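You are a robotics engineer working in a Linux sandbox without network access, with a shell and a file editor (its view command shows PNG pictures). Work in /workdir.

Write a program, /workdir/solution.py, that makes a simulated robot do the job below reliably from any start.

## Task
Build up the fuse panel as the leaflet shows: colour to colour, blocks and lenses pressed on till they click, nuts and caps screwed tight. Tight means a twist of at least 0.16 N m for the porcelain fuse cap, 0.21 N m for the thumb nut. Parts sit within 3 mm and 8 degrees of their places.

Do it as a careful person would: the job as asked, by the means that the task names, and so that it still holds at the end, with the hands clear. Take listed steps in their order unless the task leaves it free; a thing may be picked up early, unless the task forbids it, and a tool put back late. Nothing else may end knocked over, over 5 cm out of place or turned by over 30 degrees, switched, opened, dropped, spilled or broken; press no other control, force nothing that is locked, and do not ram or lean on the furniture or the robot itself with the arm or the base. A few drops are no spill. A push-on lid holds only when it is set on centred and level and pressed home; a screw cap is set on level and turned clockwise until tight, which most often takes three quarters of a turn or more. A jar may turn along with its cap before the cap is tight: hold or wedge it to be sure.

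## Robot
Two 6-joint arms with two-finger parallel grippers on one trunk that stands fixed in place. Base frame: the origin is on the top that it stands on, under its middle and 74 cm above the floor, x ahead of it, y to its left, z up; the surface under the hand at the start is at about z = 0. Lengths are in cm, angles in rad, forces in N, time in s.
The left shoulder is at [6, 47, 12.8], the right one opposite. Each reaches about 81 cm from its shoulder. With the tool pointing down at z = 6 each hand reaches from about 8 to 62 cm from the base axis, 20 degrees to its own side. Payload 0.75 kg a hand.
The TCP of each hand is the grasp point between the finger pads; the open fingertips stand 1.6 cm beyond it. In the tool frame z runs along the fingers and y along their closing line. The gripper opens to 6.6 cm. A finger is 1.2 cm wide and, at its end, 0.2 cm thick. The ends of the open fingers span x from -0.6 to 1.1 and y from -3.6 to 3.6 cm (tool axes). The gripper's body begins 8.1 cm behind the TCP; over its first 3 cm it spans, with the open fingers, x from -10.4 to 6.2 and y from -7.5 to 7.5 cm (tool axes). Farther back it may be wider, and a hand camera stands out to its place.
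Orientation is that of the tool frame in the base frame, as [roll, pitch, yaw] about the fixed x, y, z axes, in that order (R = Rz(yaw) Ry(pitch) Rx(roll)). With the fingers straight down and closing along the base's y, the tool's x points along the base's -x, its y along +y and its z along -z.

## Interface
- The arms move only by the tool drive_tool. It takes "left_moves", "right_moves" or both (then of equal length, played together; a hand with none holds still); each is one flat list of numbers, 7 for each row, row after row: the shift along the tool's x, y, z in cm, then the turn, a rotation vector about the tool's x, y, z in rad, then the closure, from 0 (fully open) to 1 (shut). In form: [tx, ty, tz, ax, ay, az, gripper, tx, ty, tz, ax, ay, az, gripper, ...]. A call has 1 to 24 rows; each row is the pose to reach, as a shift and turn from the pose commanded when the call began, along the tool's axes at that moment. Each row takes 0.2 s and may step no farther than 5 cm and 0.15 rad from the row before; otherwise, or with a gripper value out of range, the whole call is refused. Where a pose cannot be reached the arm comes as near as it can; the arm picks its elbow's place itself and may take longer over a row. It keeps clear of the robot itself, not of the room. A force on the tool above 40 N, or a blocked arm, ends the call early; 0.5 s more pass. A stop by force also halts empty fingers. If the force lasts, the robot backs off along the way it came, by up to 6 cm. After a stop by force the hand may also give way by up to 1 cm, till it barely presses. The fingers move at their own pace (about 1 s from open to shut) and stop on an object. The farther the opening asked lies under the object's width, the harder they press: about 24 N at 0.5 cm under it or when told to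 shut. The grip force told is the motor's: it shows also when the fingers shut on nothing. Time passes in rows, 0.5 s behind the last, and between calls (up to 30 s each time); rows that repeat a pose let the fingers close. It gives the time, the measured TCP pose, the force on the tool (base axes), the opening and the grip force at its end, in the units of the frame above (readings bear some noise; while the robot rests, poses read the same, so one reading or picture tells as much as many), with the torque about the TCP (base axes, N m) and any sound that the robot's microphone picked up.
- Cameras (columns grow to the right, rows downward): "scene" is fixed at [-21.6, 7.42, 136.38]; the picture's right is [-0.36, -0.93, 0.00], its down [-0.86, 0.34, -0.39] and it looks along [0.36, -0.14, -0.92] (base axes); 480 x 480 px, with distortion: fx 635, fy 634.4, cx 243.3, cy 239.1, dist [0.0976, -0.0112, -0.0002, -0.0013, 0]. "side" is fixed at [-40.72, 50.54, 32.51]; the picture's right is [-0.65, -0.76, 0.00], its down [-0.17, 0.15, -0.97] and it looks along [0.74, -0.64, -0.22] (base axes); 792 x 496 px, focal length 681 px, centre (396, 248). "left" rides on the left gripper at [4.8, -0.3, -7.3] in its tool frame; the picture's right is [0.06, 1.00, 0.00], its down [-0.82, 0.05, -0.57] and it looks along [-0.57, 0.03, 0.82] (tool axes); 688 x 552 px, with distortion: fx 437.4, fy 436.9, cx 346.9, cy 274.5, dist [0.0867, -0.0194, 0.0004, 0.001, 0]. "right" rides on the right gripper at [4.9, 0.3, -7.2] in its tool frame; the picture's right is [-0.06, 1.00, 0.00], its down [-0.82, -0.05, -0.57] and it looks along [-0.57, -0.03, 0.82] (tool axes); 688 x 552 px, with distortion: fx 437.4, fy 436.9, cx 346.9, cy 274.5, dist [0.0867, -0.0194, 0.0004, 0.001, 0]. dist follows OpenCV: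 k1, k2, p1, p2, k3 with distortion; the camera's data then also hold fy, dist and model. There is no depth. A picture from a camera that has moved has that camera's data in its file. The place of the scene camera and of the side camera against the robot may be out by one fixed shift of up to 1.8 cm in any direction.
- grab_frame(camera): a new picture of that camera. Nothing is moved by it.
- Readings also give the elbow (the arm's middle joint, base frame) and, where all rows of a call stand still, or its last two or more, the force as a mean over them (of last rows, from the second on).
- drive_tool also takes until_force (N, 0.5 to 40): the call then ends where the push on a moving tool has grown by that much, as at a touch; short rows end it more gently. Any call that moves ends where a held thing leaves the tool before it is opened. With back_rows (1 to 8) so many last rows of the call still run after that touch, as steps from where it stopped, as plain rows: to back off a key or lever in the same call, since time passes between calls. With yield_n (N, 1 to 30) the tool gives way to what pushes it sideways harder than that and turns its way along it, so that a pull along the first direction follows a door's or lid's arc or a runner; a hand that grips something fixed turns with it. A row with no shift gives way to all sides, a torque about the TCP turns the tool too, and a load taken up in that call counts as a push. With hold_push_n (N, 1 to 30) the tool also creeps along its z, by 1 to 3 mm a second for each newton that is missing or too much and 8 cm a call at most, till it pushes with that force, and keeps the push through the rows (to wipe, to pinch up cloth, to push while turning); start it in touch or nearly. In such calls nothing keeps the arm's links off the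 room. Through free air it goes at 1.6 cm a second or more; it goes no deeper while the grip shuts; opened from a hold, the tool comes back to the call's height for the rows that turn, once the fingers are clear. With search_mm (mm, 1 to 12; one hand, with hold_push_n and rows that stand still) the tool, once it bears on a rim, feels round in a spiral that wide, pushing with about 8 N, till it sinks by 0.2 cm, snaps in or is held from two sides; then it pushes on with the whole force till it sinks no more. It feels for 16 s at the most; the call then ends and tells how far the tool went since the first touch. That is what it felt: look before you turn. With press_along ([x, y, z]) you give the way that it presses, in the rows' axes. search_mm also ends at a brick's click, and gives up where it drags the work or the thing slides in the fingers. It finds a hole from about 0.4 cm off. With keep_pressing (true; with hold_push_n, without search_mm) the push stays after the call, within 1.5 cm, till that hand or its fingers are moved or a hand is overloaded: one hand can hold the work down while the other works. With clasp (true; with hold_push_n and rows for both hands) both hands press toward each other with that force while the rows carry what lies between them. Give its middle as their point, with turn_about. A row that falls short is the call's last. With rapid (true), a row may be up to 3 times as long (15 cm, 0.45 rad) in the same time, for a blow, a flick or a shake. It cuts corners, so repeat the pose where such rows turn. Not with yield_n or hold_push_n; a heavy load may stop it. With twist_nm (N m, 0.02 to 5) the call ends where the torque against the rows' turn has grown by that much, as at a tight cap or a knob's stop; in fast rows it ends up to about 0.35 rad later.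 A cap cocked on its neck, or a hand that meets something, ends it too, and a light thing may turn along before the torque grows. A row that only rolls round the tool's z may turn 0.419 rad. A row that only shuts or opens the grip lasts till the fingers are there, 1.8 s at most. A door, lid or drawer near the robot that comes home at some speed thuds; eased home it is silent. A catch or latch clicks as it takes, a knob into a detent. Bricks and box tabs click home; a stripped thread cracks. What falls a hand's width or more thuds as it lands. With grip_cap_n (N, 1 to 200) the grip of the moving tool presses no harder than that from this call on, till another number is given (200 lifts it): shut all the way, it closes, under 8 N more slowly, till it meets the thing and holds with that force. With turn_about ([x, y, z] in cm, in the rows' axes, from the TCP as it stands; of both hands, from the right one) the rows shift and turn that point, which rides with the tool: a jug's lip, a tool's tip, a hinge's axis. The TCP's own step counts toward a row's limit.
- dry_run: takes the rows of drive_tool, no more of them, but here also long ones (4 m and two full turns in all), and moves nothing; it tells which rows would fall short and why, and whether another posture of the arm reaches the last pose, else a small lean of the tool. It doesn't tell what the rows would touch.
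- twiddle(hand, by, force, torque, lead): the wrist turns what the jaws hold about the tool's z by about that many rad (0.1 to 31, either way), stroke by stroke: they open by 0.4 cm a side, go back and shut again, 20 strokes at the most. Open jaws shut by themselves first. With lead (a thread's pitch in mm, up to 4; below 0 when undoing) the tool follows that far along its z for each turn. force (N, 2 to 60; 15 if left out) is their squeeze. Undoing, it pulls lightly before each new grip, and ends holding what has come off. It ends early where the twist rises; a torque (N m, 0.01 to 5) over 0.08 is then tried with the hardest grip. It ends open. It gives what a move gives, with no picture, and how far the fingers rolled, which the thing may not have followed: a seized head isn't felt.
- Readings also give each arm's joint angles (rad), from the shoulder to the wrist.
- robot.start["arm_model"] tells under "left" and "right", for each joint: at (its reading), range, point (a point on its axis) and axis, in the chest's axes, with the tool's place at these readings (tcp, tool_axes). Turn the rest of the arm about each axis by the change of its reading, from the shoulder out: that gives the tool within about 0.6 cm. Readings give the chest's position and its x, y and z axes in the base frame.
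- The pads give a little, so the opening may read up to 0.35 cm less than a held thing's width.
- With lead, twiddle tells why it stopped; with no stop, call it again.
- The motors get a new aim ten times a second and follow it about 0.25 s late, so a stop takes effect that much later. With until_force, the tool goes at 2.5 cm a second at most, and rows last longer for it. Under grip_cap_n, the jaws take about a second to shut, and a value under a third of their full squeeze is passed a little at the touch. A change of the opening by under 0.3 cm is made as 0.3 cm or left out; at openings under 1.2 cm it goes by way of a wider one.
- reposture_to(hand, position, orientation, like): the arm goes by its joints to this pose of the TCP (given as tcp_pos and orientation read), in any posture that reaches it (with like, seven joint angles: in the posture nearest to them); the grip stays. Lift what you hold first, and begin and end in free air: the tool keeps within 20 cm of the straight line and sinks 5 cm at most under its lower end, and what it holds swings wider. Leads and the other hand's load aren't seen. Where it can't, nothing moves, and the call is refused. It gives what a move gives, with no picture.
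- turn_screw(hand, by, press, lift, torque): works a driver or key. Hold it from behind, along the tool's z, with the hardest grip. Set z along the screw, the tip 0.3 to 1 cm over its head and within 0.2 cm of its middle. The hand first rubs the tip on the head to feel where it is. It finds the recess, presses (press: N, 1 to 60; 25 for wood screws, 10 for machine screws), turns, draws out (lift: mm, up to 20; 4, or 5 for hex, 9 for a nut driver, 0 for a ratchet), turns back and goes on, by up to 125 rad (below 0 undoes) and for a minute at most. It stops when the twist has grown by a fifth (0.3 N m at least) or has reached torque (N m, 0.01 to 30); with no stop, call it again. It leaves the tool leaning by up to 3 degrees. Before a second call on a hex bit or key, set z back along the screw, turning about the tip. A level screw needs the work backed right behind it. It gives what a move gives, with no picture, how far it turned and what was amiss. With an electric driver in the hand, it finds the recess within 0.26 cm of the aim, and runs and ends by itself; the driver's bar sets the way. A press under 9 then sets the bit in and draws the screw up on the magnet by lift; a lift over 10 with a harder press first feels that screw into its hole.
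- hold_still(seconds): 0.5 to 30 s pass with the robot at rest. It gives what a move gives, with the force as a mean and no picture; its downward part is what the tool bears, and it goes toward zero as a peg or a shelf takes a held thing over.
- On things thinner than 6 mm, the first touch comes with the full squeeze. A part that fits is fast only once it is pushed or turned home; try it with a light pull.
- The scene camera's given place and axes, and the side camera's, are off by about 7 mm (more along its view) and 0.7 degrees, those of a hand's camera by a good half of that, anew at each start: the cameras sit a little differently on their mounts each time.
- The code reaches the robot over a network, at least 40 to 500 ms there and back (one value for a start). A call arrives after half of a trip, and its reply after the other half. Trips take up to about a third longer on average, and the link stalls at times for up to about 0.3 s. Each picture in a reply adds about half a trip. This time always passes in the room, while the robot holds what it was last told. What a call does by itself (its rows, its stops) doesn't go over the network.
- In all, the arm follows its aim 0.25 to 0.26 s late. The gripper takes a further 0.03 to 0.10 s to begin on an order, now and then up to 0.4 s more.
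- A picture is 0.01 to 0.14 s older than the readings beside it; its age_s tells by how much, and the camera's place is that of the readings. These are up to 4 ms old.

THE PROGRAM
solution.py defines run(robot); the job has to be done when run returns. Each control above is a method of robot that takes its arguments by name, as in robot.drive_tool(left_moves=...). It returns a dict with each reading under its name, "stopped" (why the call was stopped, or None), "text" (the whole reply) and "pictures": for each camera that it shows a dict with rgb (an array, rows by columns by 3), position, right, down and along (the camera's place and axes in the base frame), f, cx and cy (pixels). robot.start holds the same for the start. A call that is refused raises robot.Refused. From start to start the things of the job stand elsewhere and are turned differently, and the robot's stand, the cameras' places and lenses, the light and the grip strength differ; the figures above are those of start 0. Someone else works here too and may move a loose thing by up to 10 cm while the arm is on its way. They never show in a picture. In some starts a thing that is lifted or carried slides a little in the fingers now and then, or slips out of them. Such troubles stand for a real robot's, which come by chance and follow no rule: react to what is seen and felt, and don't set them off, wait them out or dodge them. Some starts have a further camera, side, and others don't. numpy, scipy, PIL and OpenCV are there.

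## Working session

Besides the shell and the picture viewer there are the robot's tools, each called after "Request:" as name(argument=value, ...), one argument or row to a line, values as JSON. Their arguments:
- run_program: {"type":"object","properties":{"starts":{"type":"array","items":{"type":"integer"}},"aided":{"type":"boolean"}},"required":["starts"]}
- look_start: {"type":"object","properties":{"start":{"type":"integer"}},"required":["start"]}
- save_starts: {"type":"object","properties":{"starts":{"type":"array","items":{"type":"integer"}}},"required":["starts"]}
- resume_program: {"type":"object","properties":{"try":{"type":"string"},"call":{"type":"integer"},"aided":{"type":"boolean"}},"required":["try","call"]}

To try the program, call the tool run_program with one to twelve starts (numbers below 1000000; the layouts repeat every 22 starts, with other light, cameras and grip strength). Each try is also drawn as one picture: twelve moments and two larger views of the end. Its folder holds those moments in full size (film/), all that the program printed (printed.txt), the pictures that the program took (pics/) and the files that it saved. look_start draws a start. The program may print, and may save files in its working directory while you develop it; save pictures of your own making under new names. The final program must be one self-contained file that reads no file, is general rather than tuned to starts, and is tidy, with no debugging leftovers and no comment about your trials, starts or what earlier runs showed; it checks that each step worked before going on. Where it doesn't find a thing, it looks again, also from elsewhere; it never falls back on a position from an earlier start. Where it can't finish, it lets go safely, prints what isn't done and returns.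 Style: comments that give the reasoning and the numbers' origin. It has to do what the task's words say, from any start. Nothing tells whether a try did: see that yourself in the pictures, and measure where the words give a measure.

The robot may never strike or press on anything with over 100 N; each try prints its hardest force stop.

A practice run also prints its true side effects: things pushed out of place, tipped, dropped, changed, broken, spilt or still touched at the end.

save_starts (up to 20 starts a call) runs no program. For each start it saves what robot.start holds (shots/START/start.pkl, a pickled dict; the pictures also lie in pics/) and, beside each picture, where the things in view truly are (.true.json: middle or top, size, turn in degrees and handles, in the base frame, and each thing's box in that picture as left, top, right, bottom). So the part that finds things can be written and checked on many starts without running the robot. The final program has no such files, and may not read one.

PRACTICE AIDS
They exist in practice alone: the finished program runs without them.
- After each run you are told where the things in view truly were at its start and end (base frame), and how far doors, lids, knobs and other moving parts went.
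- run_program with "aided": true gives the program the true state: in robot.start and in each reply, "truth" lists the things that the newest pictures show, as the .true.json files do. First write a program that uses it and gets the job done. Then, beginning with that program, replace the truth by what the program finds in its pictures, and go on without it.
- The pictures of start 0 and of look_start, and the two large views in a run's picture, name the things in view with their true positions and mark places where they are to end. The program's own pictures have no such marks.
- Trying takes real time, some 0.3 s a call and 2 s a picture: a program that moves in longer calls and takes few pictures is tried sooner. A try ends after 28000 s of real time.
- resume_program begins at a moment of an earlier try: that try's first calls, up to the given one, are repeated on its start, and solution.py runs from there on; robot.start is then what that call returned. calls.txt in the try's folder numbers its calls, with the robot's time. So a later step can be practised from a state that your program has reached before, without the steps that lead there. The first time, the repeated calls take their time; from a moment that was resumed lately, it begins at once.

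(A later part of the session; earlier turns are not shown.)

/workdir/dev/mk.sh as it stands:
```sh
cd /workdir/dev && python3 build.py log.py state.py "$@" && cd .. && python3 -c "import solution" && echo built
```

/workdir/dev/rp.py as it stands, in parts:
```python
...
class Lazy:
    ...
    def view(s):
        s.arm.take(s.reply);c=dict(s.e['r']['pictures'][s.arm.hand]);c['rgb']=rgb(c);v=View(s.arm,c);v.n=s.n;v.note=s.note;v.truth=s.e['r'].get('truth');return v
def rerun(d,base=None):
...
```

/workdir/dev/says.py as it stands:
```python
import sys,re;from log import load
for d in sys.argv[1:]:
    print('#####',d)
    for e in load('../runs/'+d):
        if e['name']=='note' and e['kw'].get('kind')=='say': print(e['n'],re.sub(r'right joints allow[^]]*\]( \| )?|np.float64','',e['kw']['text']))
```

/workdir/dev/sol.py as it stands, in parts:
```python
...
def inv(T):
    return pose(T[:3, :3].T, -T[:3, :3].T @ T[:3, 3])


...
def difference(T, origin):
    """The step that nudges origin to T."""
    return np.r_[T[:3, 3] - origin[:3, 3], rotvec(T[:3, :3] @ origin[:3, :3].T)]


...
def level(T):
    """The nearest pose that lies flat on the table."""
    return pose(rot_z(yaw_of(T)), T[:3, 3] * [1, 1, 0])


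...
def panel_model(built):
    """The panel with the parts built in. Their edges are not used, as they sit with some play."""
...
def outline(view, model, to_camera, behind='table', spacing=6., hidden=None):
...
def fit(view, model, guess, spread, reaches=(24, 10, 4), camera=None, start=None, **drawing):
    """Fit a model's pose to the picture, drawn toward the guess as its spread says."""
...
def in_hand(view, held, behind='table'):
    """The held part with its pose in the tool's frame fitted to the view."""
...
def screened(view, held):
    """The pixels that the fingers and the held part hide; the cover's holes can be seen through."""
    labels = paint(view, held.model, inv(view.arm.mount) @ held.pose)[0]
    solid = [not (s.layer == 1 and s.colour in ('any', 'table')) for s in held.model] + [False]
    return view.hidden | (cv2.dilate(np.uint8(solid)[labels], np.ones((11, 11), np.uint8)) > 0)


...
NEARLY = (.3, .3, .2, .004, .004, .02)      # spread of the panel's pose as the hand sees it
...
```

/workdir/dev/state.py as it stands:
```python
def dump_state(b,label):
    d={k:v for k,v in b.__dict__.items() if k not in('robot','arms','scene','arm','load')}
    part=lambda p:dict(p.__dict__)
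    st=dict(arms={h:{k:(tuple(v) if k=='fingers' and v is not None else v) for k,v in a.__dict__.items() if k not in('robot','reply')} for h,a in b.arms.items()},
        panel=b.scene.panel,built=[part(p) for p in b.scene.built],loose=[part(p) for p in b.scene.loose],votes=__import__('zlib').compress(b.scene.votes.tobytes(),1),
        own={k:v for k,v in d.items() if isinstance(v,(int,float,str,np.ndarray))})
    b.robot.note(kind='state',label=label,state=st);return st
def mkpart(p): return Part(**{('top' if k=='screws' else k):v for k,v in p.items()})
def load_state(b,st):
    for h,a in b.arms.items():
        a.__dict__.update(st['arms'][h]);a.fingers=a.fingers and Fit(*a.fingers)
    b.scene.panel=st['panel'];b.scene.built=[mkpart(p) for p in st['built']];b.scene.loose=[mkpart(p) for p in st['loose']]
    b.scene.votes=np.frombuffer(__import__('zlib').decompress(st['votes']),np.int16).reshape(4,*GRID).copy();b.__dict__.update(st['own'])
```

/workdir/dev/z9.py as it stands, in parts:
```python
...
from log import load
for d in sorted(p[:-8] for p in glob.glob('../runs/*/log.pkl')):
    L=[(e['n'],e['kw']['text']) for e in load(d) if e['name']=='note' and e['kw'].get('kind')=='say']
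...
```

View /workdir/runs/020_start93/film.png

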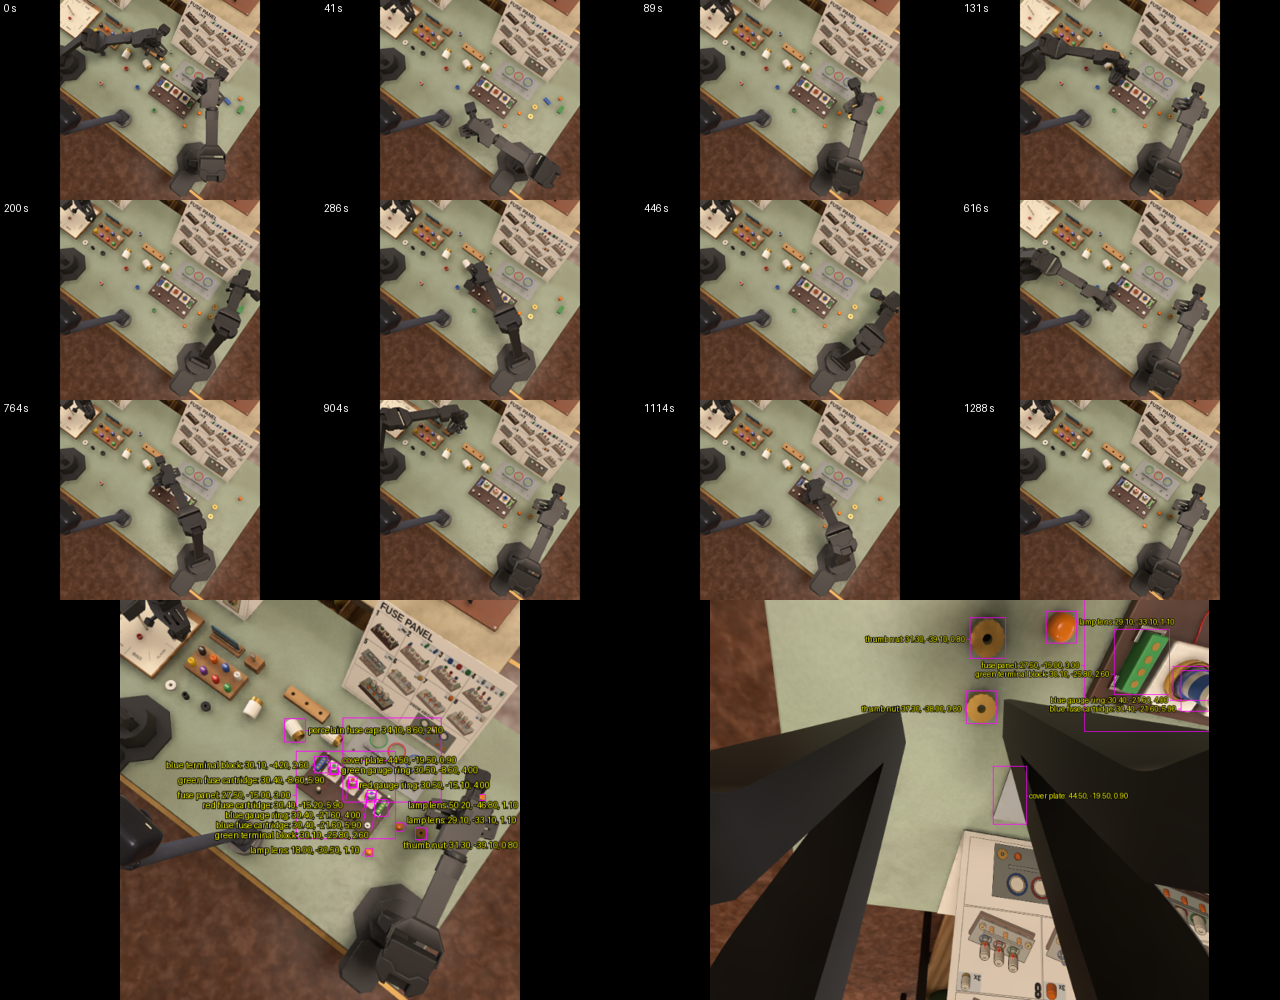

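View /workdir/runs/020_start95/film.png

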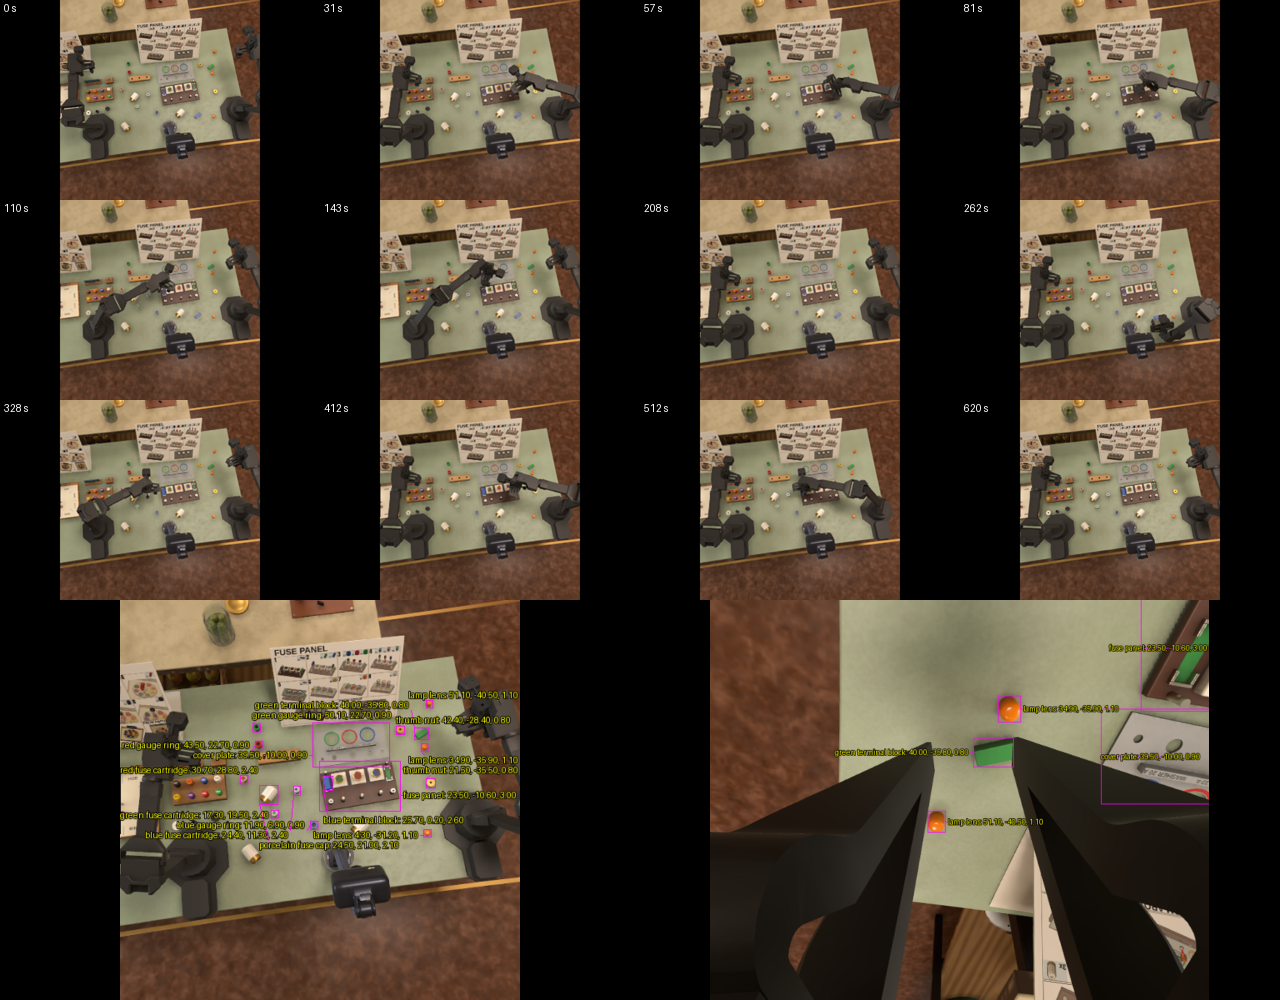

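View /workdir/runs/020_start97/film.png

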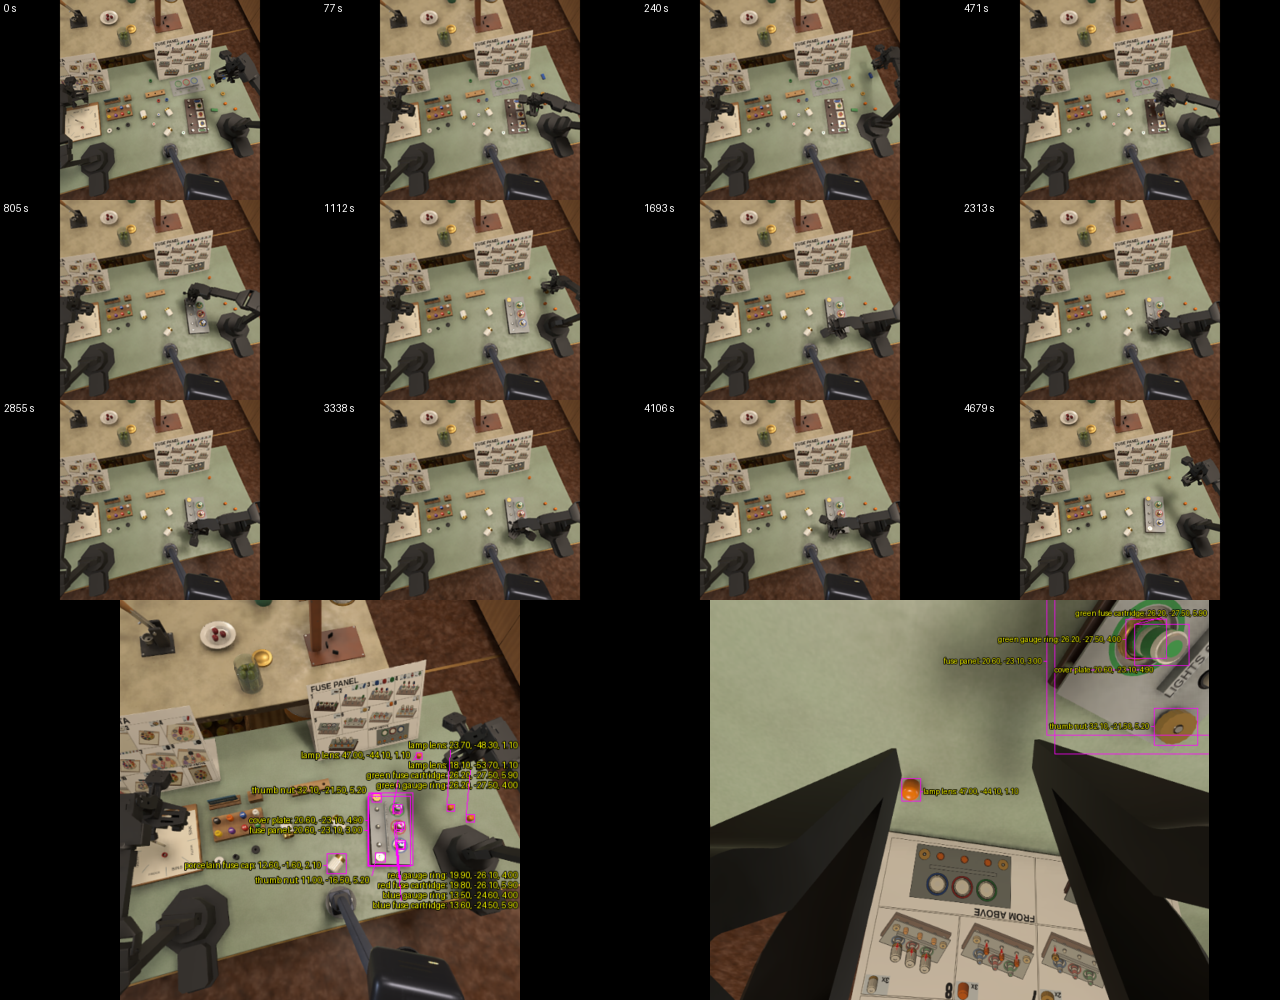

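```bash
cd /workdir/dev; sh mk.sh exp9.py; mkdir -p /workdir/keep; cp -r ../runs/020_start93 ../runs/020_start95 ../runs/020_start97 /workdir/keep/; du -sh /workdir/keep; cat log.py; cat z2.py z7.py
```

```text
built
202M	/workdir/keep
import pickle,time,cv2
class Logged:
    def __init__(s,robot):
        s.r=robot;s.Refused=robot.Refused;s.start=robot.start;s.n=0;s.f=open('log.pkl','wb');s.t0=time.time()
        s.dump('start',{},robot.start)
    def dump(s,name,kw,r):
        d={k:v for k,v in r.items() if k!='pictures'};d['pictures']={}
        for c,p in r.get('pictures',{}).items():
            d['pictures'][c]={k:v for k,v in p.items() if k!='rgb'}
            d['pictures'][c]['jpg']=cv2.imencode('.jpg',p['rgb'][:,:,::-1],[cv2.IMWRITE_JPEG_QUALITY,96,cv2.IMWRITE_JPEG_SAMPLING_FACTOR,cv2.IMWRITE_JPEG_SAMPLING_FACTOR_444])[1].tobytes()
        pickle.dump(dict(n=s.n,name=name,kw=kw,r=d,t=time.time()-s.t0),s.f);s.f.flush()
    def note(s,**kw): pickle.dump(dict(n=s.n,name='note',kw=kw,r={'pictures':{}},t=time.time()-s.t0),s.f);s.f.flush()
    def __getattr__(s,name):
        def call(**kw):
            r=getattr(s.r,name)(**kw);s.n+=1;s.dump(name,kw,r);return r
        return call
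def load(d):
    L=[]
    with open(d+'/log.pkl','rb') as f:
        while True:
            try: L.append(pickle.load(f))
            except Exception: break
    return L
def rgb(p):
    import numpy as np
    return cv2.imdecode(np.frombuffer(p['jpg'],np.uint8),1)[:,:,::-1].copy()
from m4 import *
import sys
L,b,V,S=rerun(sys.argv[1]);ns=list(map(int,sys.argv[2:]));ims=[]
for lz in V:
    if lz.n in ns:
        v=lz.view();im=np.ascontiguousarray(v.rgb[:,:,::-1]);cv2.putText(im,str(lz.n),(5,25),0,.8,(0,255,255),2);ims.append(cv2.resize(im,None,fx=.6,fy=.6,interpolation=cv2.INTER_AREA))
while len(ims)%4: ims.append(0*ims[0])
cv2.imwrite('../v/z2.png',np.vstack([np.hstack(ims[i:i+4]) for i in range(0,len(ims),4)]))
from m4 import *
import sys
def crops(d,ns,place,half=3.6,out=400,z=2.3):
    L,b,V,S=rerun(d);ims=[];P=b.scene.panel
    for lz in V:
        if lz.n in ns:
            v=lz.view();im,M=crop(v,apply(P,[*place,z]),half,out);im=np.clip(im*1.25,0,255).astype(np.uint8);cv2.putText(im,d[4:]+' '+str(lz.n),(5,20),0,.6,(0,255,255),2);ims.append(im)
    return ims
def sheet(ims,n=4,name='z7.png'):
    while len(ims)%n: ims.append(0*ims[0])
    cv2.imwrite('../v/'+name,np.vstack([np.hstack(ims[i:i+n]) for i in range(0,len(ims),n)]))
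if __name__=='__main__':
    L=load('../runs/018_start80');print([e['n'] for e in L if e['name']=='grab_frame' and 120<e['n']<330])
    sheet(crops('018_start80',[124,145,148,150,153,170,173,175,199,202,228,236],CLIPS['blue']))
```

Request:
run_program(
  starts=[93,95,97],
)

```text
start 93: the program ran to its end; ended at 1077 s after 610 calls; force stops 0; side effects: none; picture: runs/021_start93/film.png
truly, at the start (base frame, cm): fuse panel middle [27.5, -15.0, 3.0], turned -90.0 degrees; cover plate middle [44.3, -19.9, 0.9], turned -88.0 degrees; green gauge ring middle [14.6, -11.3, 0.9], turned 23.0 degrees; green fuse cartridge middle [49.0, 2.1, 2.4], turned 143.0 degrees; red gauge ring middle [24.9, 17.5, 0.9], turned 81.0 degrees; red fuse cartridge middle [8.5, 22.6, 2.4], turned -24.0 degrees; blue gauge ring middle [19.7, 5.0, 0.9], turned 132.0 degrees; blue fuse cartridge middle [46.9, 23.9, 2.4], turned 174.0 degrees; blue terminal block middle [44.6, -41.7, 0.8], turned 165.0 degrees; green terminal block middle [45.0, -50.5, 0.8], turned -89.0 degrees; thumb nut middle [31.3, -39.1, 0.8], turned 78.0 degrees; thumb nut middle [37.3, -38.0, 0.8], turned -151.0 degrees; lamp lens middle [18.0, -30.5, 1.1], turned -92.0 degrees; lamp lens middle [29.1, -33.1, 1.1], turned 21.0 degrees; lamp lens middle [50.2, -46.8, 1.1], turned 171.0 degrees; porcelain fuse cap middle [34.1, 8.6, 2.1], turned 68.0 degrees
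truly, at the end (base frame, cm): fuse panel middle [27.5, -15.0, 3.0], turned -90.0 degrees; cover plate middle [44.9, -19.0, 0.9], turned -88.0 degrees; green gauge ring middle [30.5, -8.6, 4.0], turned 10.0 degrees; green fuse cartridge middle [30.5, -8.6, 5.9], turned 142.0 degrees; red gauge ring middle [30.4, -15.1, 4.0], turned 56.0 degrees; red fuse cartridge middle [30.4, -15.0, 5.9], turned -54.0 degrees; blue gauge ring middle [30.4, -21.6, 4.0], turned 120.0 degrees; blue fuse cartridge middle [30.4, -21.6, 5.9], turned -140.0 degrees; blue terminal block middle [30.1, -4.2, 2.6], turned 90.0 degrees; green terminal block middle [30.1, -25.8, 2.6], turned 90.0 degrees; thumb nut middle [31.3, -39.1, 0.8], turned 78.0 degrees; thumb nut middle [37.3, -38.0, 0.8], turned -151.0 degrees; lamp lens middle [18.0, -30.5, 1.1], turned -92.0 degrees; lamp lens middle [29.1, -33.1, 1.1], turned 21.0 degrees; lamp lens middle [50.2, -46.8, 1.1], turned 171.0 degrees; porcelain fuse cap middle [34.1, 8.6, 2.1], turned 68.0 degrees
trouble: the panel is not where it was
trouble: the panel is not where it was
trouble: the panel is not where it was
trouble: the panel is not where it was
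trouble: the panel is not where it was
trouble: the panel is not where it was
trouble: the panel is not where it was
FAILED Job(kind='cover', colour='grey', place=(0.0, 0.0)) the panel is not where it was
clock 1076.8 calls 610

start 95: the program ran to its end; ended at 2552 s after 1114 calls; force stops 0; side effects: none; picture: runs/021_start95/film.png
truly, at the start (base frame, cm): fuse panel middle [23.5, -10.6, 3.0], turned -88.0 degrees; cover plate middle [39.5, -10.0, 0.9], turned -90.0 degrees; green gauge ring middle [50.1, 22.7, 0.9], turned 64.0 degrees; green fuse cartridge middle [17.3, 19.5, 2.4], turned 25.0 degrees; red gauge ring middle [43.5, 22.7, 0.9], turned 70.0 degrees; red fuse cartridge middle [30.7, 28.8, 2.4], turned -144.0 degrees; blue gauge ring middle [11.9, 6.9, 0.9], turned 19.0 degrees; blue fuse cartridge middle [24.4, 11.3, 2.4], turned -76.0 degrees; blue terminal block middle [6.3, -20.7, 0.8], turned -146.0 degrees; green terminal block middle [40.0, -35.8, 0.8], turned -154.0 degrees; thumb nut middle [42.4, -28.4, 0.8], turned 29.0 degrees; thumb nut middle [21.5, -35.5, 0.8], turned 75.0 degrees; lamp lens middle [4.3, -31.2, 1.1], turned 6.0 degrees; lamp lens middle [51.1, -40.5, 1.1], turned 12.0 degrees; lamp lens middle [34.9, -35.9, 1.1], turned -45.0 degrees; porcelain fuse cap middle [24.5, 21.0, 2.1], turned -42.0 degrees
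truly, at the end (base frame, cm): fuse panel middle [23.6, -10.4, 3.0], turned -87.0 degrees; cover plate middle [23.7, -10.3, 4.9], turned -87.0 degrees; green fuse cartridge middle [26.3, -3.8, 5.9], turned 4.0 degrees; blue gauge ring middle [26.9, -16.8, 4.0], turned -12.0 degrees; blue fuse cartridge middle [26.9, -16.7, 5.9], turned -96.0 degrees; blue terminal block middle [25.7, 0.5, 2.6], turned -87.0 degrees; green terminal block middle [26.7, -21.1, 2.6], turned 93.0 degrees; thumb nut middle [19.9, -21.4, 5.2], turned -52.0 degrees; thumb nut middle [18.9, 0.2, 5.2], turned -102.0 degrees; lamp lens middle [19.7, -17.1, 5.5], turned -17.0 degrees; lamp lens middle [19.4, -10.6, 5.5], turned 59.0 degrees; lamp lens middle [19.1, -4.1, 5.5], turned -57.0 degrees; porcelain fuse cap middle [26.6, -10.3, 6.0], turned 144.0 degrees; porcelain fuse cap middle [26.3, -3.8, 6.0], turned -47.0 degrees; porcelain fuse cap middle [26.9, -16.7, 6.0], turned 93.0 degrees; blue room peg middle [31.9, 42.2, 2.6], turned -90.0 degrees
clock 2551.8 calls 1114

start 97: the program ran to its end; ended at 2349 s after 1014 calls; force stops 0; side effects: none; picture: runs/021_start97/film.png
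truly, at the start (base frame, cm): fuse panel middle [19.7, -24.3, 3.0], turned 171.0 degrees; cover plate middle [44.5, -25.2, 0.9], turned -90.0 degrees; green gauge ring middle [54.8, 2.3, 0.9], turned 172.0 degrees; green fuse cartridge middle [9.4, -11.5, 2.4], turned -176.0 degrees; red gauge ring middle [36.8, -0.3, 0.9], turned -44.0 degrees; red fuse cartridge middle [19.7, 6.9, 2.4], turned 85.0 degrees; blue gauge ring middle [36.2, -6.5, 0.9], turned 116.0 degrees; blue fuse cartridge middle [25.5, 2.2, 2.4], turned 38.0 degrees; blue terminal block middle [45.4, -54.8, 0.8], turned -88.0 degrees; green terminal block middle [20.7, -38.8, 0.8], turned 164.0 degrees; thumb nut middle [40.0, -44.1, 0.8], turned 125.0 degrees; thumb nut middle [31.6, -49.3, 0.8], turned 101.0 degrees; lamp lens middle [47.0, -44.1, 1.1], turned 12.0 degrees; lamp lens middle [18.1, -53.7, 1.1], turned 10.0 degrees; lamp lens middle [23.7, -48.3, 1.1], turned 71.0 degrees; porcelain fuse cap middle [12.6, -1.6, 2.1], turned 128.0 degrees
truly, at the end (base frame, cm): fuse panel middle [19.6, -24.4, 3.0], turned 171.0 degrees; cover plate middle [19.6, -24.5, 4.9], turned 171.0 degrees; green gauge ring middle [25.5, -28.4, 4.0], turned -69.0 degrees; green fuse cartridge middle [25.6, -28.3, 5.9], turned -164.0 degrees; red gauge ring middle [19.0, -27.4, 4.0], turned -161.0 degrees; blue gauge ring middle [12.7, -26.4, 4.0], turned 168.0 degrees; blue fuse cartridge middle [12.7, -26.3, 5.9], turned 33.0 degrees; blue terminal block middle [29.8, -28.7, 2.6], turned 171.0 degrees; green terminal block middle [8.5, -25.3, 2.6], turned 171.0 degrees; thumb nut middle [30.9, -21.9, 5.2], turned -80.0 degrees; thumb nut middle [9.5, -18.6, 5.2], turned -38.0 degrees; lamp lens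 middle [20.2, -20.2, 5.5], turned 98.0 degrees; lamp lens middle [13.8, -19.2, 5.5], turned 44.0 degrees; lamp lens middle [26.6, -21.3, 5.5], turned -142.0 degrees; porcelain fuse cap middle [19.1, -27.4, 6.0], turned 54.0 degrees; porcelain fuse cap middle [12.7, -26.3, 6.0], turned 45.0 degrees
clock 2349.2 calls 1014
```

```bash
cd /workdir/dev; python3 says.py 021_start93 > /tmp/s93.txt; n=$(grep -n "job ('cover'" /tmp/s93.txt | cut -d: -f1); sed -n "$n,\$p" /tmp/s93.txt | cut -c1-200 | head -50; grep " aim " /tmp/s93.txt; cat m4.py; grep -n "def crop" -A14 *.py | head -40
```

```text
434 @@ job ('cover', 'grey') call 434 t 773.2
434  choose grey cover cost 0.1 right tilt 0 None
436  inspect right grey cover [ 43.76 -19.64  -0.03] 0.89 -> (array([-0.07,  0.02, -0.04]), '0.87 up 1.0 top 0.0')
442  refit [ 0.44 -1.08  1.91] [ 0.65 -2.96  1.  ] 0.82 w 0.84
442  picked grey cover True
442 @@ install ('cover', 'grey') call 442 t 784.4
444  refit [ 0.42 -1.17  2.18] [-0.24  2.73 -1.72] 0.71 w 0.84
444 TROUBLE the panel is not where it was ['build', 'install', 'insert', 'take_aim']
447  refit [ 0.41 -1.17  2.18] [-0.06  0.    0.01] 0.84 w 0.84
452  inspect right grey cover [ 43.77 -19.64  -0.26] 0.87 -> (array([0.04, 0.03, 0.2 ]), '0.86 up 1.0 top 0.0')
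452  empty_hands
457  seated cover [-0.07  0.05  0.04] tilt 1.5 q 0.16 True truth ('',)
460  seated cover [-0.01 -0.1   0.22] tilt 1.8 q 0.16 True truth ('',)
460  choose grey cover cost 0.1 right tilt 0 None
463  inspect right grey cover [ 43.81 -19.61  -0.07] 0.86 -> (array([ 0.01,  0.02, -0.02]), '0.86 up 1.0 top 0.0')
468  refit [ 0.4  -1.09  1.84] [ 0.48 -2.95  1.42] 0.82 w 0.85
468  picked grey cover True
468 @@ install ('cover', 'grey') call 468 t 830.1
470  refit [ 0.39 -1.17  2.06] [-0.02  2.24 -1.37] 0.72 w 0.85
470 TROUBLE the panel is not where it was ['build', 'install', 'insert', 'take_aim']
473  refit [ 0.38 -1.17  2.08] [-0.15  0.15 -0.11] 0.84 w 0.84
478  inspect right grey cover [ 43.78 -19.56  -0.24] 0.86 -> (array([0.03, 0.  , 0.18]), '0.85 up 1.0 top 0.0')
478  empty_hands
483  seated cover [-0.16 -0.08  0.07] tilt 2.1 q 0.17 True truth ('',)
486  seated cover [-0.04 -0.1   0.25] tilt 1.8 q 0.16 True truth ('',)
486  salvage cover
486  choose grey cover cost 0.1 right tilt 0 None
489  inspect right grey cover [ 43.81 -19.56  -0.06] 0.85 -> (array([ 0.01,  0.02, -0.01]), '0.85 up 1.0 top 0.0')
494  refit [ 0.4  -1.08  1.81] [ 0.27 -2.94  1.26] 0.82 w 0.85
494  picked grey cover True
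494 @@ install ('cover', 'grey') call 494 t 876.0
496  refit [ 0.39 -1.17  2.05] [-0.1   2.47 -1.53] 0.72 w 0.85
496 TROUBLE the panel is not where it was ['build', 'install', 'insert', 'take_aim']
499  refit [ 0.37 -1.17  2.06] [-0.11  0.07 -0.06] 0.84 w 0.84
504  inspect right grey cover [ 43.76 -19.46  -0.26] 0.85 -> (array([0.02, 0.01, 0.19]), '0.85 up 1.0 top 0.0')
504  empty_hands
509  seated cover [-0.14  0.04 -0.09] tilt 1.9 q 0.19 True truth ('',)
512  seated cover [-0.   -0.18  0.08] tilt 2.3 q 0.15 True truth ('',)
512  salvage cover
512  choose grey cover cost 0.1 right tilt 0 None
515  inspect right grey cover [ 43.78 -19.45  -0.07] 0.85 -> (array([-0.  , -0.01, -0.01]), '0.86 up 1.0 top 0.0')
520  refit [ 0.44 -1.09  1.81] [ 0.39 -2.93  1.51] 0.82 w 0.85
520  picked grey cover True
520 @@ install ('cover', 'grey') call 520 t 921.4
522  refit [ 0.43 -1.18  2.07] [-0.15  2.58 -1.59] 0.71 w 0.85
522 TROUBLE the panel is not where it was ['build', 'install', 'insert', 'take_aim']
525  refit [ 0.42 -1.17  2.07] [-0.11  0.03 -0.04] 0.84 w 0.85
530  inspect right grey cover [ 43.76 -19.3   -0.24] 0.86 -> (array([0.05, 0.  , 0.18]), '0.85 up 1.0 top 0.0')
530  empty_hands
535  seated cover [-0.05  0.08 -0.11] tilt 0.7 q 0.16 True truth ('',)
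124  aim [-0.22 -0.37 -0.97 -0.06  0.07 -0.02] 0.84 267
183  aim [-0.43  0.24  0.12 -0.02  0.08 -0.31] 0.83 234
210  aim [ 0.31  0.08 -0.07 -0.05 -0.08 -0.08] 0.86 253
249  aim [ 0.35 -0.   -0.19 -0.07 -0.02 -0.03] 0.86 329
270  aim [ 0.19 -0.32 -0.41  0.01 -0.05  0.12] 0.86 386
313  aim [ 0.76 -0.24 -0.08 -0.07 -0.1  -0.12] 0.86 266
363  aim [-0.06 -0.54 -0.17 -0.06 -0.02 -0.07] 0.86 294
417  aim [ 0.25  0.43 -0.07  0.06 -0.07  0.03] 0.84 303
from rp import *
def at(d,call):
    L=load('../runs/'+d);b=Builder(Fake(L))
    e=[e for e in L if e['name']=='note' and e['kw'].get('kind')=='state' and e['n']<=call][-1]
    load_state(b,e['kw']['state'])
    r=[x for x in L if x['n']<=e['n'] and 'left_width' in x['r']][-1]['r']
    for a in b.arms.values(): a.take(r)
    return b,L
def show(b,T,name='t.png',extra=[]):
    h=np.maximum(T.known,0);u=b.scene.unknown_heights()
    im=np.dstack([np.clip(h*25,0,255),np.clip(h*12,0,255),np.clip(u*25,0,255)]).astype(np.uint8)
    for p in extra: im[cells(p)]=(0,255,0)
    cv2.imwrite('../v/'+name,cv2.resize(im[::-1,::-1],None,fx=1.6,fy=1.6,interpolation=cv2.INTER_NEAREST))
if __name__=='__main__':
    b,L=at('012_start9',900)
    print([(str(p),p.waist,p.pose[:3,2],round(p.score,2)) for p in b.scene.loose],b.scene.panel[:3,3],yaw_of(b.scene.panel))
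    p=b.candidates('cap','white')[0];P=Planner(b.scene,b.arms,p);show(b,P.terrain,extra=[p.points])
    print(P.picks(p))
    for arm,heading,turn in product((P.left,P.right),closing_headings(p),(0,QUARTER,-QUARTER)):
        turning = rot(-turn * attitude(heading)[:, 1])
        if turn and (turning @ p.pose[:3, 2])[2] < p.pose[2, 2] + .5: continue
        for tilt in (-np.sign(turn) * np.radians([35, 45, 55]) if turn else np.radians([0, 20, -20, 35, -35])):
            R=attitude(heading,tilt);tool=pose(R,p.waist-R@[PAD,0,TIP-.8]);q=inverse(arm.shoulder,tool)
            f,bd=arm_points(arm,q,6.) if q is not None else (None,None)
            print(arm.hand,round(np.degrees(heading)),round(turn,1),round(np.degrees(tilt)),q,q is not None and ('%.2f %.2f %.2f'%(arm.leeway(q).min(),sunk(f,P.terrain.close),sunk(bd,P.terrain.near))))
a2.py:4:def crop(i,x,y,w=220,h=170,s=3): return cv2.resize(P[i][y:y+h,x:x+w],(660,510),interpolation=cv2.INTER_CUBIC)
a2.py-5-mont([crop(12,70,40),crop(12,300,100),crop(12,468,0),crop(15,468,40),crop(1,250,0),crop(1,468,30),crop(7,0,10),crop(4,30,0),crop(8,150,120)],3,'../v/m1.png')
--
data.py:12:def crop(v,c,half=3.2,out=330):
data.py-13-    uv=v.project(np.array(c));r=half*v.f/norm(np.array(c)-v.camera[:3,3]);s=out/(2*r)
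data.py-14-    M=np.array([[s,0,out/2-s*uv[0]],[0,s,out/2-s*uv[1]]]);return cv2.warpAffine(v.rgb[:,:,::-1],M,(out,out),flags=cv2.INTER_CUBIC),M
data.py-15-
data.py-16-PAL={'table':(110,150,110),'white':(255,255,255),'brass':(40,170,220),'red':(0,0,255),'green':(0,255,0),'blue':(255,60,0),'orange':(0,110,255),'black':(0,0,0),'glare':(255,0,255),'any':(90,70,70)}
data.py-17-def classimg(v):
data.py-18-    pal=np.zeros((len(COLOURS),3),np.uint8)
data.py-19-    for k,c in PAL.items(): pal[COLOUR_INDEX[k]]=c
data.py-20-    return pal[v.classes]
data.py-21-def overlay(v,model,T,c=None,half=3,out=270,camera=None,**kw):
data.py-22-    im,M=crop(v,T[:3,3] if c is None else c,half,out);l=outline(v,model,inv(v.camera if camera is None else camera)@T,spacing=4,**kw)
data.py-23-    if l:
data.py-24-        for p in l.uv@M[:,:2].T+M[:,2]: cv2.circle(im,tuple(np.round(p*16).astype(int)),14,(255,0,255),-1,cv2.LINE_AA,4)
data.py-25-    return im
--
z7.py:3:def crops(d,ns,place,half=3.6,out=400,z=2.3):
z7.py-4-    L,b,V,S=rerun(d);ims=[];P=b.scene.panel
z7.py-5-    for lz in V:
z7.py-6-        if lz.n in ns:
z7.py-7-            v=lz.view();im,M=crop(v,apply(P,[*place,z]),half,out);im=np.clip(im*1.25,0,255).astype(np.uint8);cv2.putText(im,d[4:]+' '+str(lz.n),(5,20),0,.6,(0,255,255),2);ims.append(im)
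z7.py-8-    return ims
z7.py-9-def sheet(ims,n=4,name='z7.png'):
z7.py-10-    while len(ims)%n: ims.append(0*ims[0])
z7.py-11-    cv2.imwrite('../v/'+name,np.vstack([np.hstack(ims[i:i+n]) for i in range(0,len(ims),n)]))
z7.py-12-if __name__=='__main__':
z7.py-13-    L=load('../runs/018_start80');print([e['n'] for e in L if e['name']=='grab_frame' and 120<e['n']<330])
z7.py-14-    sheet(crops('018_start80',[124,145,148,150,153,170,173,175,199,202,228,236],CLIPS['blue']))
```

```bash
cd /workdir/dev; cat rp.py | head -80; cat > y1.py <<'E'
from m4 import *
import sys,glob,os
def aims(d,kind='cover'):
    """yield (b, view, held_before, panel) for each take_aim picture"""
    L,b,V,S=rerun(d)
    for e in L:
        if e['name']=='note' and e['kw'].get('kind')=='refit' and e['kw']['behind']=='any' and (kind is None or e['kw']['held']['kind']==kind):
            st=[x for x in L if x['name']=='note' and x['kw'].get('kind')=='state' and x['n']<=e['n']][-1]['kw']['state']
            b.scene.built=[mkpart(p) for p in st['built']];b.scene.panel=e['kw']['panel']
            yield e['n'],b,[lz for lz in V if lz.n==e['n']][0].view(),mkpart(e['kw']['held'])
if __name__=='__main__':
    ims=[]
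    for d in sorted(p.split('/')[2] for p in glob.glob('../runs/*/log.pkl') if p.split('/')[2][:3] in('017','018','021')):
        for n,b,v,held in aims(d):
            h=in_hand(v,held,'any');hid=screened(v,h);m=panel_model(b.scene.built)
            f=fit(v,m,level(b.scene.panel),NEARLY,(16,8,4),hidden=hid,spacing=4)
            print(d,n,'held %.2f'%h.score,'panel q %.2f n %d'%(f.quality,f.count),difference(f.pose,b.scene.panel)*[10,10,10,57,57,57])
            im=np.ascontiguousarray(v.rgb[:,:,::-1]);l=outline(v,m,inv(v.camera)@f.pose,spacing=4,hidden=hid)
            if l:
                for p in l.uv: cv2.circle(im,tuple(np.round(p*16).astype(int)),20,(255,0,255),-1,cv2.LINE_AA,4)
            cv2.putText(im,'%s %.2f'%(d,f.quality),(5,540),0,.7,(0,255,255),2);ims.append(im);break
    ims=[ims[i] for i in(0,-3,-2,-1)]
    cv2.imwrite('../v/y1.png',np.vstack([np.hstack(ims[:2]),np.hstack(ims[2:])]))
E
python3 y1.py
```

```text
from data import *
import pickle,zlib
exec(open('state.py').read())
class Lazy:
    def __init__(s,arm,e,reply,note): s.arm,s.e,s.reply,s.note,s.n=arm,e,reply,note,e['n']
    def view(s):
        s.arm.take(s.reply);c=dict(s.e['r']['pictures'][s.arm.hand]);c['rgb']=rgb(c);v=View(s.arm,c);v.n=s.n;v.note=s.note;v.truth=s.e['r'].get('truth');return v
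def rerun(d,base=None):
    L=load('../runs/'+d);b=Handler(Fake(L));V=[];note={};reply=L[0]['r']
    states=[e['kw']['state'] for e in (load('../runs/'+base) if base else L) if e['name']=='note' and e['kw'].get('kind')=='state']
    if states: load_state(b,states[0])
    for e in L[1:]:
        if 'left_width' in e['r']: reply=e['r']
        if e['name']=='note' and e['kw'].get('kind')!='say': note=e['kw']
        if e['name']=='grab_frame': V.append(Lazy(b.arms[e['kw']['camera']],e,reply,note));note={}
    return L,b,V,states
def held_overlay(v,held,half=2.6,out=260,**kw):
    return overlay(v,in_air(held.model),v.tool@held.pose,apply(v.tool@held.pose,[0,0,KINDS[held.kind].height/2]),half,out,**kw)
def recal(b,d):
    c,P=pickle.load(open(f'/tmp/cal_{d}.pkl','rb'))
    for h,a in b.arms.items(): a.offset,a.flex,a.mount=c[h]
    b.scene.panel=P
def noted(d,kind,base=None):
    """(view, note) for notes that follow their picture"""
    L,b,V,S=rerun(d,base);byn={lz.n:lz for lz in V};last=None
    for e in L:
        if e['name']=='grab_frame': last=byn[e['n']]
        if e['name']=='note' and e['kw'].get('kind')==kind: yield last,e['kw'],b
017_start45 452 held 0.77 panel q 0.81 n 54 [-0.   -0.48 -0.53  0.11 -0.09  0.15]
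017_start46 452 held 0.78 panel q 0.83 n 64 [ 0.5   0.37  0.15 -0.01  0.18 -0.01]
017_start49 437 held 0.81 panel q 0.83 n 62 [-0.03  0.29 -0.2   0.09  0.11  0.12]
017_start50 480 held 0.80 panel q 0.88 n 46 [-0.1   0.06 -0.15  0.04  0.24  0.04]
017_start52 459 held 0.78 panel q 0.82 n 47 [ 0.01  0.23  0.18 -0.08 -0.04 -0.04]
017_start54 453 held 0.79 panel q 0.85 n 51 [ 0.19  0.23 -0.27 -0.18  0.1  -0.15]
017_start55 524 held 0.73 panel q 0.83 n 60 [ 0.06  0.01 -0.2   0.1   0.14  0.21]
017_start58 455 held 0.77 panel q 0.80 n 73 [-0.02  0.11 -0.5   0.01  0.02  0.13]
017_start63 445 held 0.80 panel q 0.86 n 66 [-0.05 -0.18 -0.29  0.12  0.39  0.22]
018_start70 403 held 0.79 panel q 0.84 n 57 [ 0.12 -0.18 -0.69  0.04 -0.25 -0.02]
018_start75 359 held 0.77 panel q 0.85 n 59 [ 0.05 -0.34 -0.77  0.31  0.02  0.03]
018_start78 461 held 0.80 panel q 0.77 n 55 [-0.01 -0.71  0.08 -0.23 -0.23 -0.26]
018_start79 462 held 0.78 panel q 0.85 n 57 [ 0.35  0.57 -0.29  0.03  0.19  0.11]
018_start80 569 held 0.80 panel q 0.87 n 53 [-0.07  0.14 -0.26  0.01  0.06  0.02]
018_start81 558 held 0.82 panel q 0.85 n 72 [-0.76 -0.1   0.27  0.05  0.08  0.  ]
018_start82 446 held 0.75 panel q 0.73 n 49 [ 1.02 -0.59 -0.07  0.01 -0.07  0.26]
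018_start83 500 held 0.78 panel q 0.89 n 41 [ 0.13  0.41 -0.21  0.19  0.    0.17]
018_start84 436 held 0.77 panel q 0.79 n 50 [-0.09 -0.03 -0.82  0.27 -0.02  0.17]
018_start85 440 held 0.81 panel q 0.83 n 35 [ 0.11  0.49 -0.22  0.07  0.24  0.01]
018_start86 464 held 0.78 panel q 0.84 n 49 [ 0.39  0.37 -0.2   0.04  0.16  0.11]
018_start87 449 held 0.77 panel q 0.85 n 79 [-0.26  0.62 -0.14  0.11  0.28  0.01]
021_start93 444 held 0.72 panel q 0.22 n 197 [-0.46  0.97  1.02 -0.07  0.11 -1.75]
021_start95 502 held 0.81 panel q 0.87 n 69 [ 0.41  0.18 -0.22  0.09  0.31  0.1 ]
021_start97 356 held 0.78 panel q 0.81 n 68 [-0.43 -0.91 -0.51  0.22 -0.01  0.03]
```

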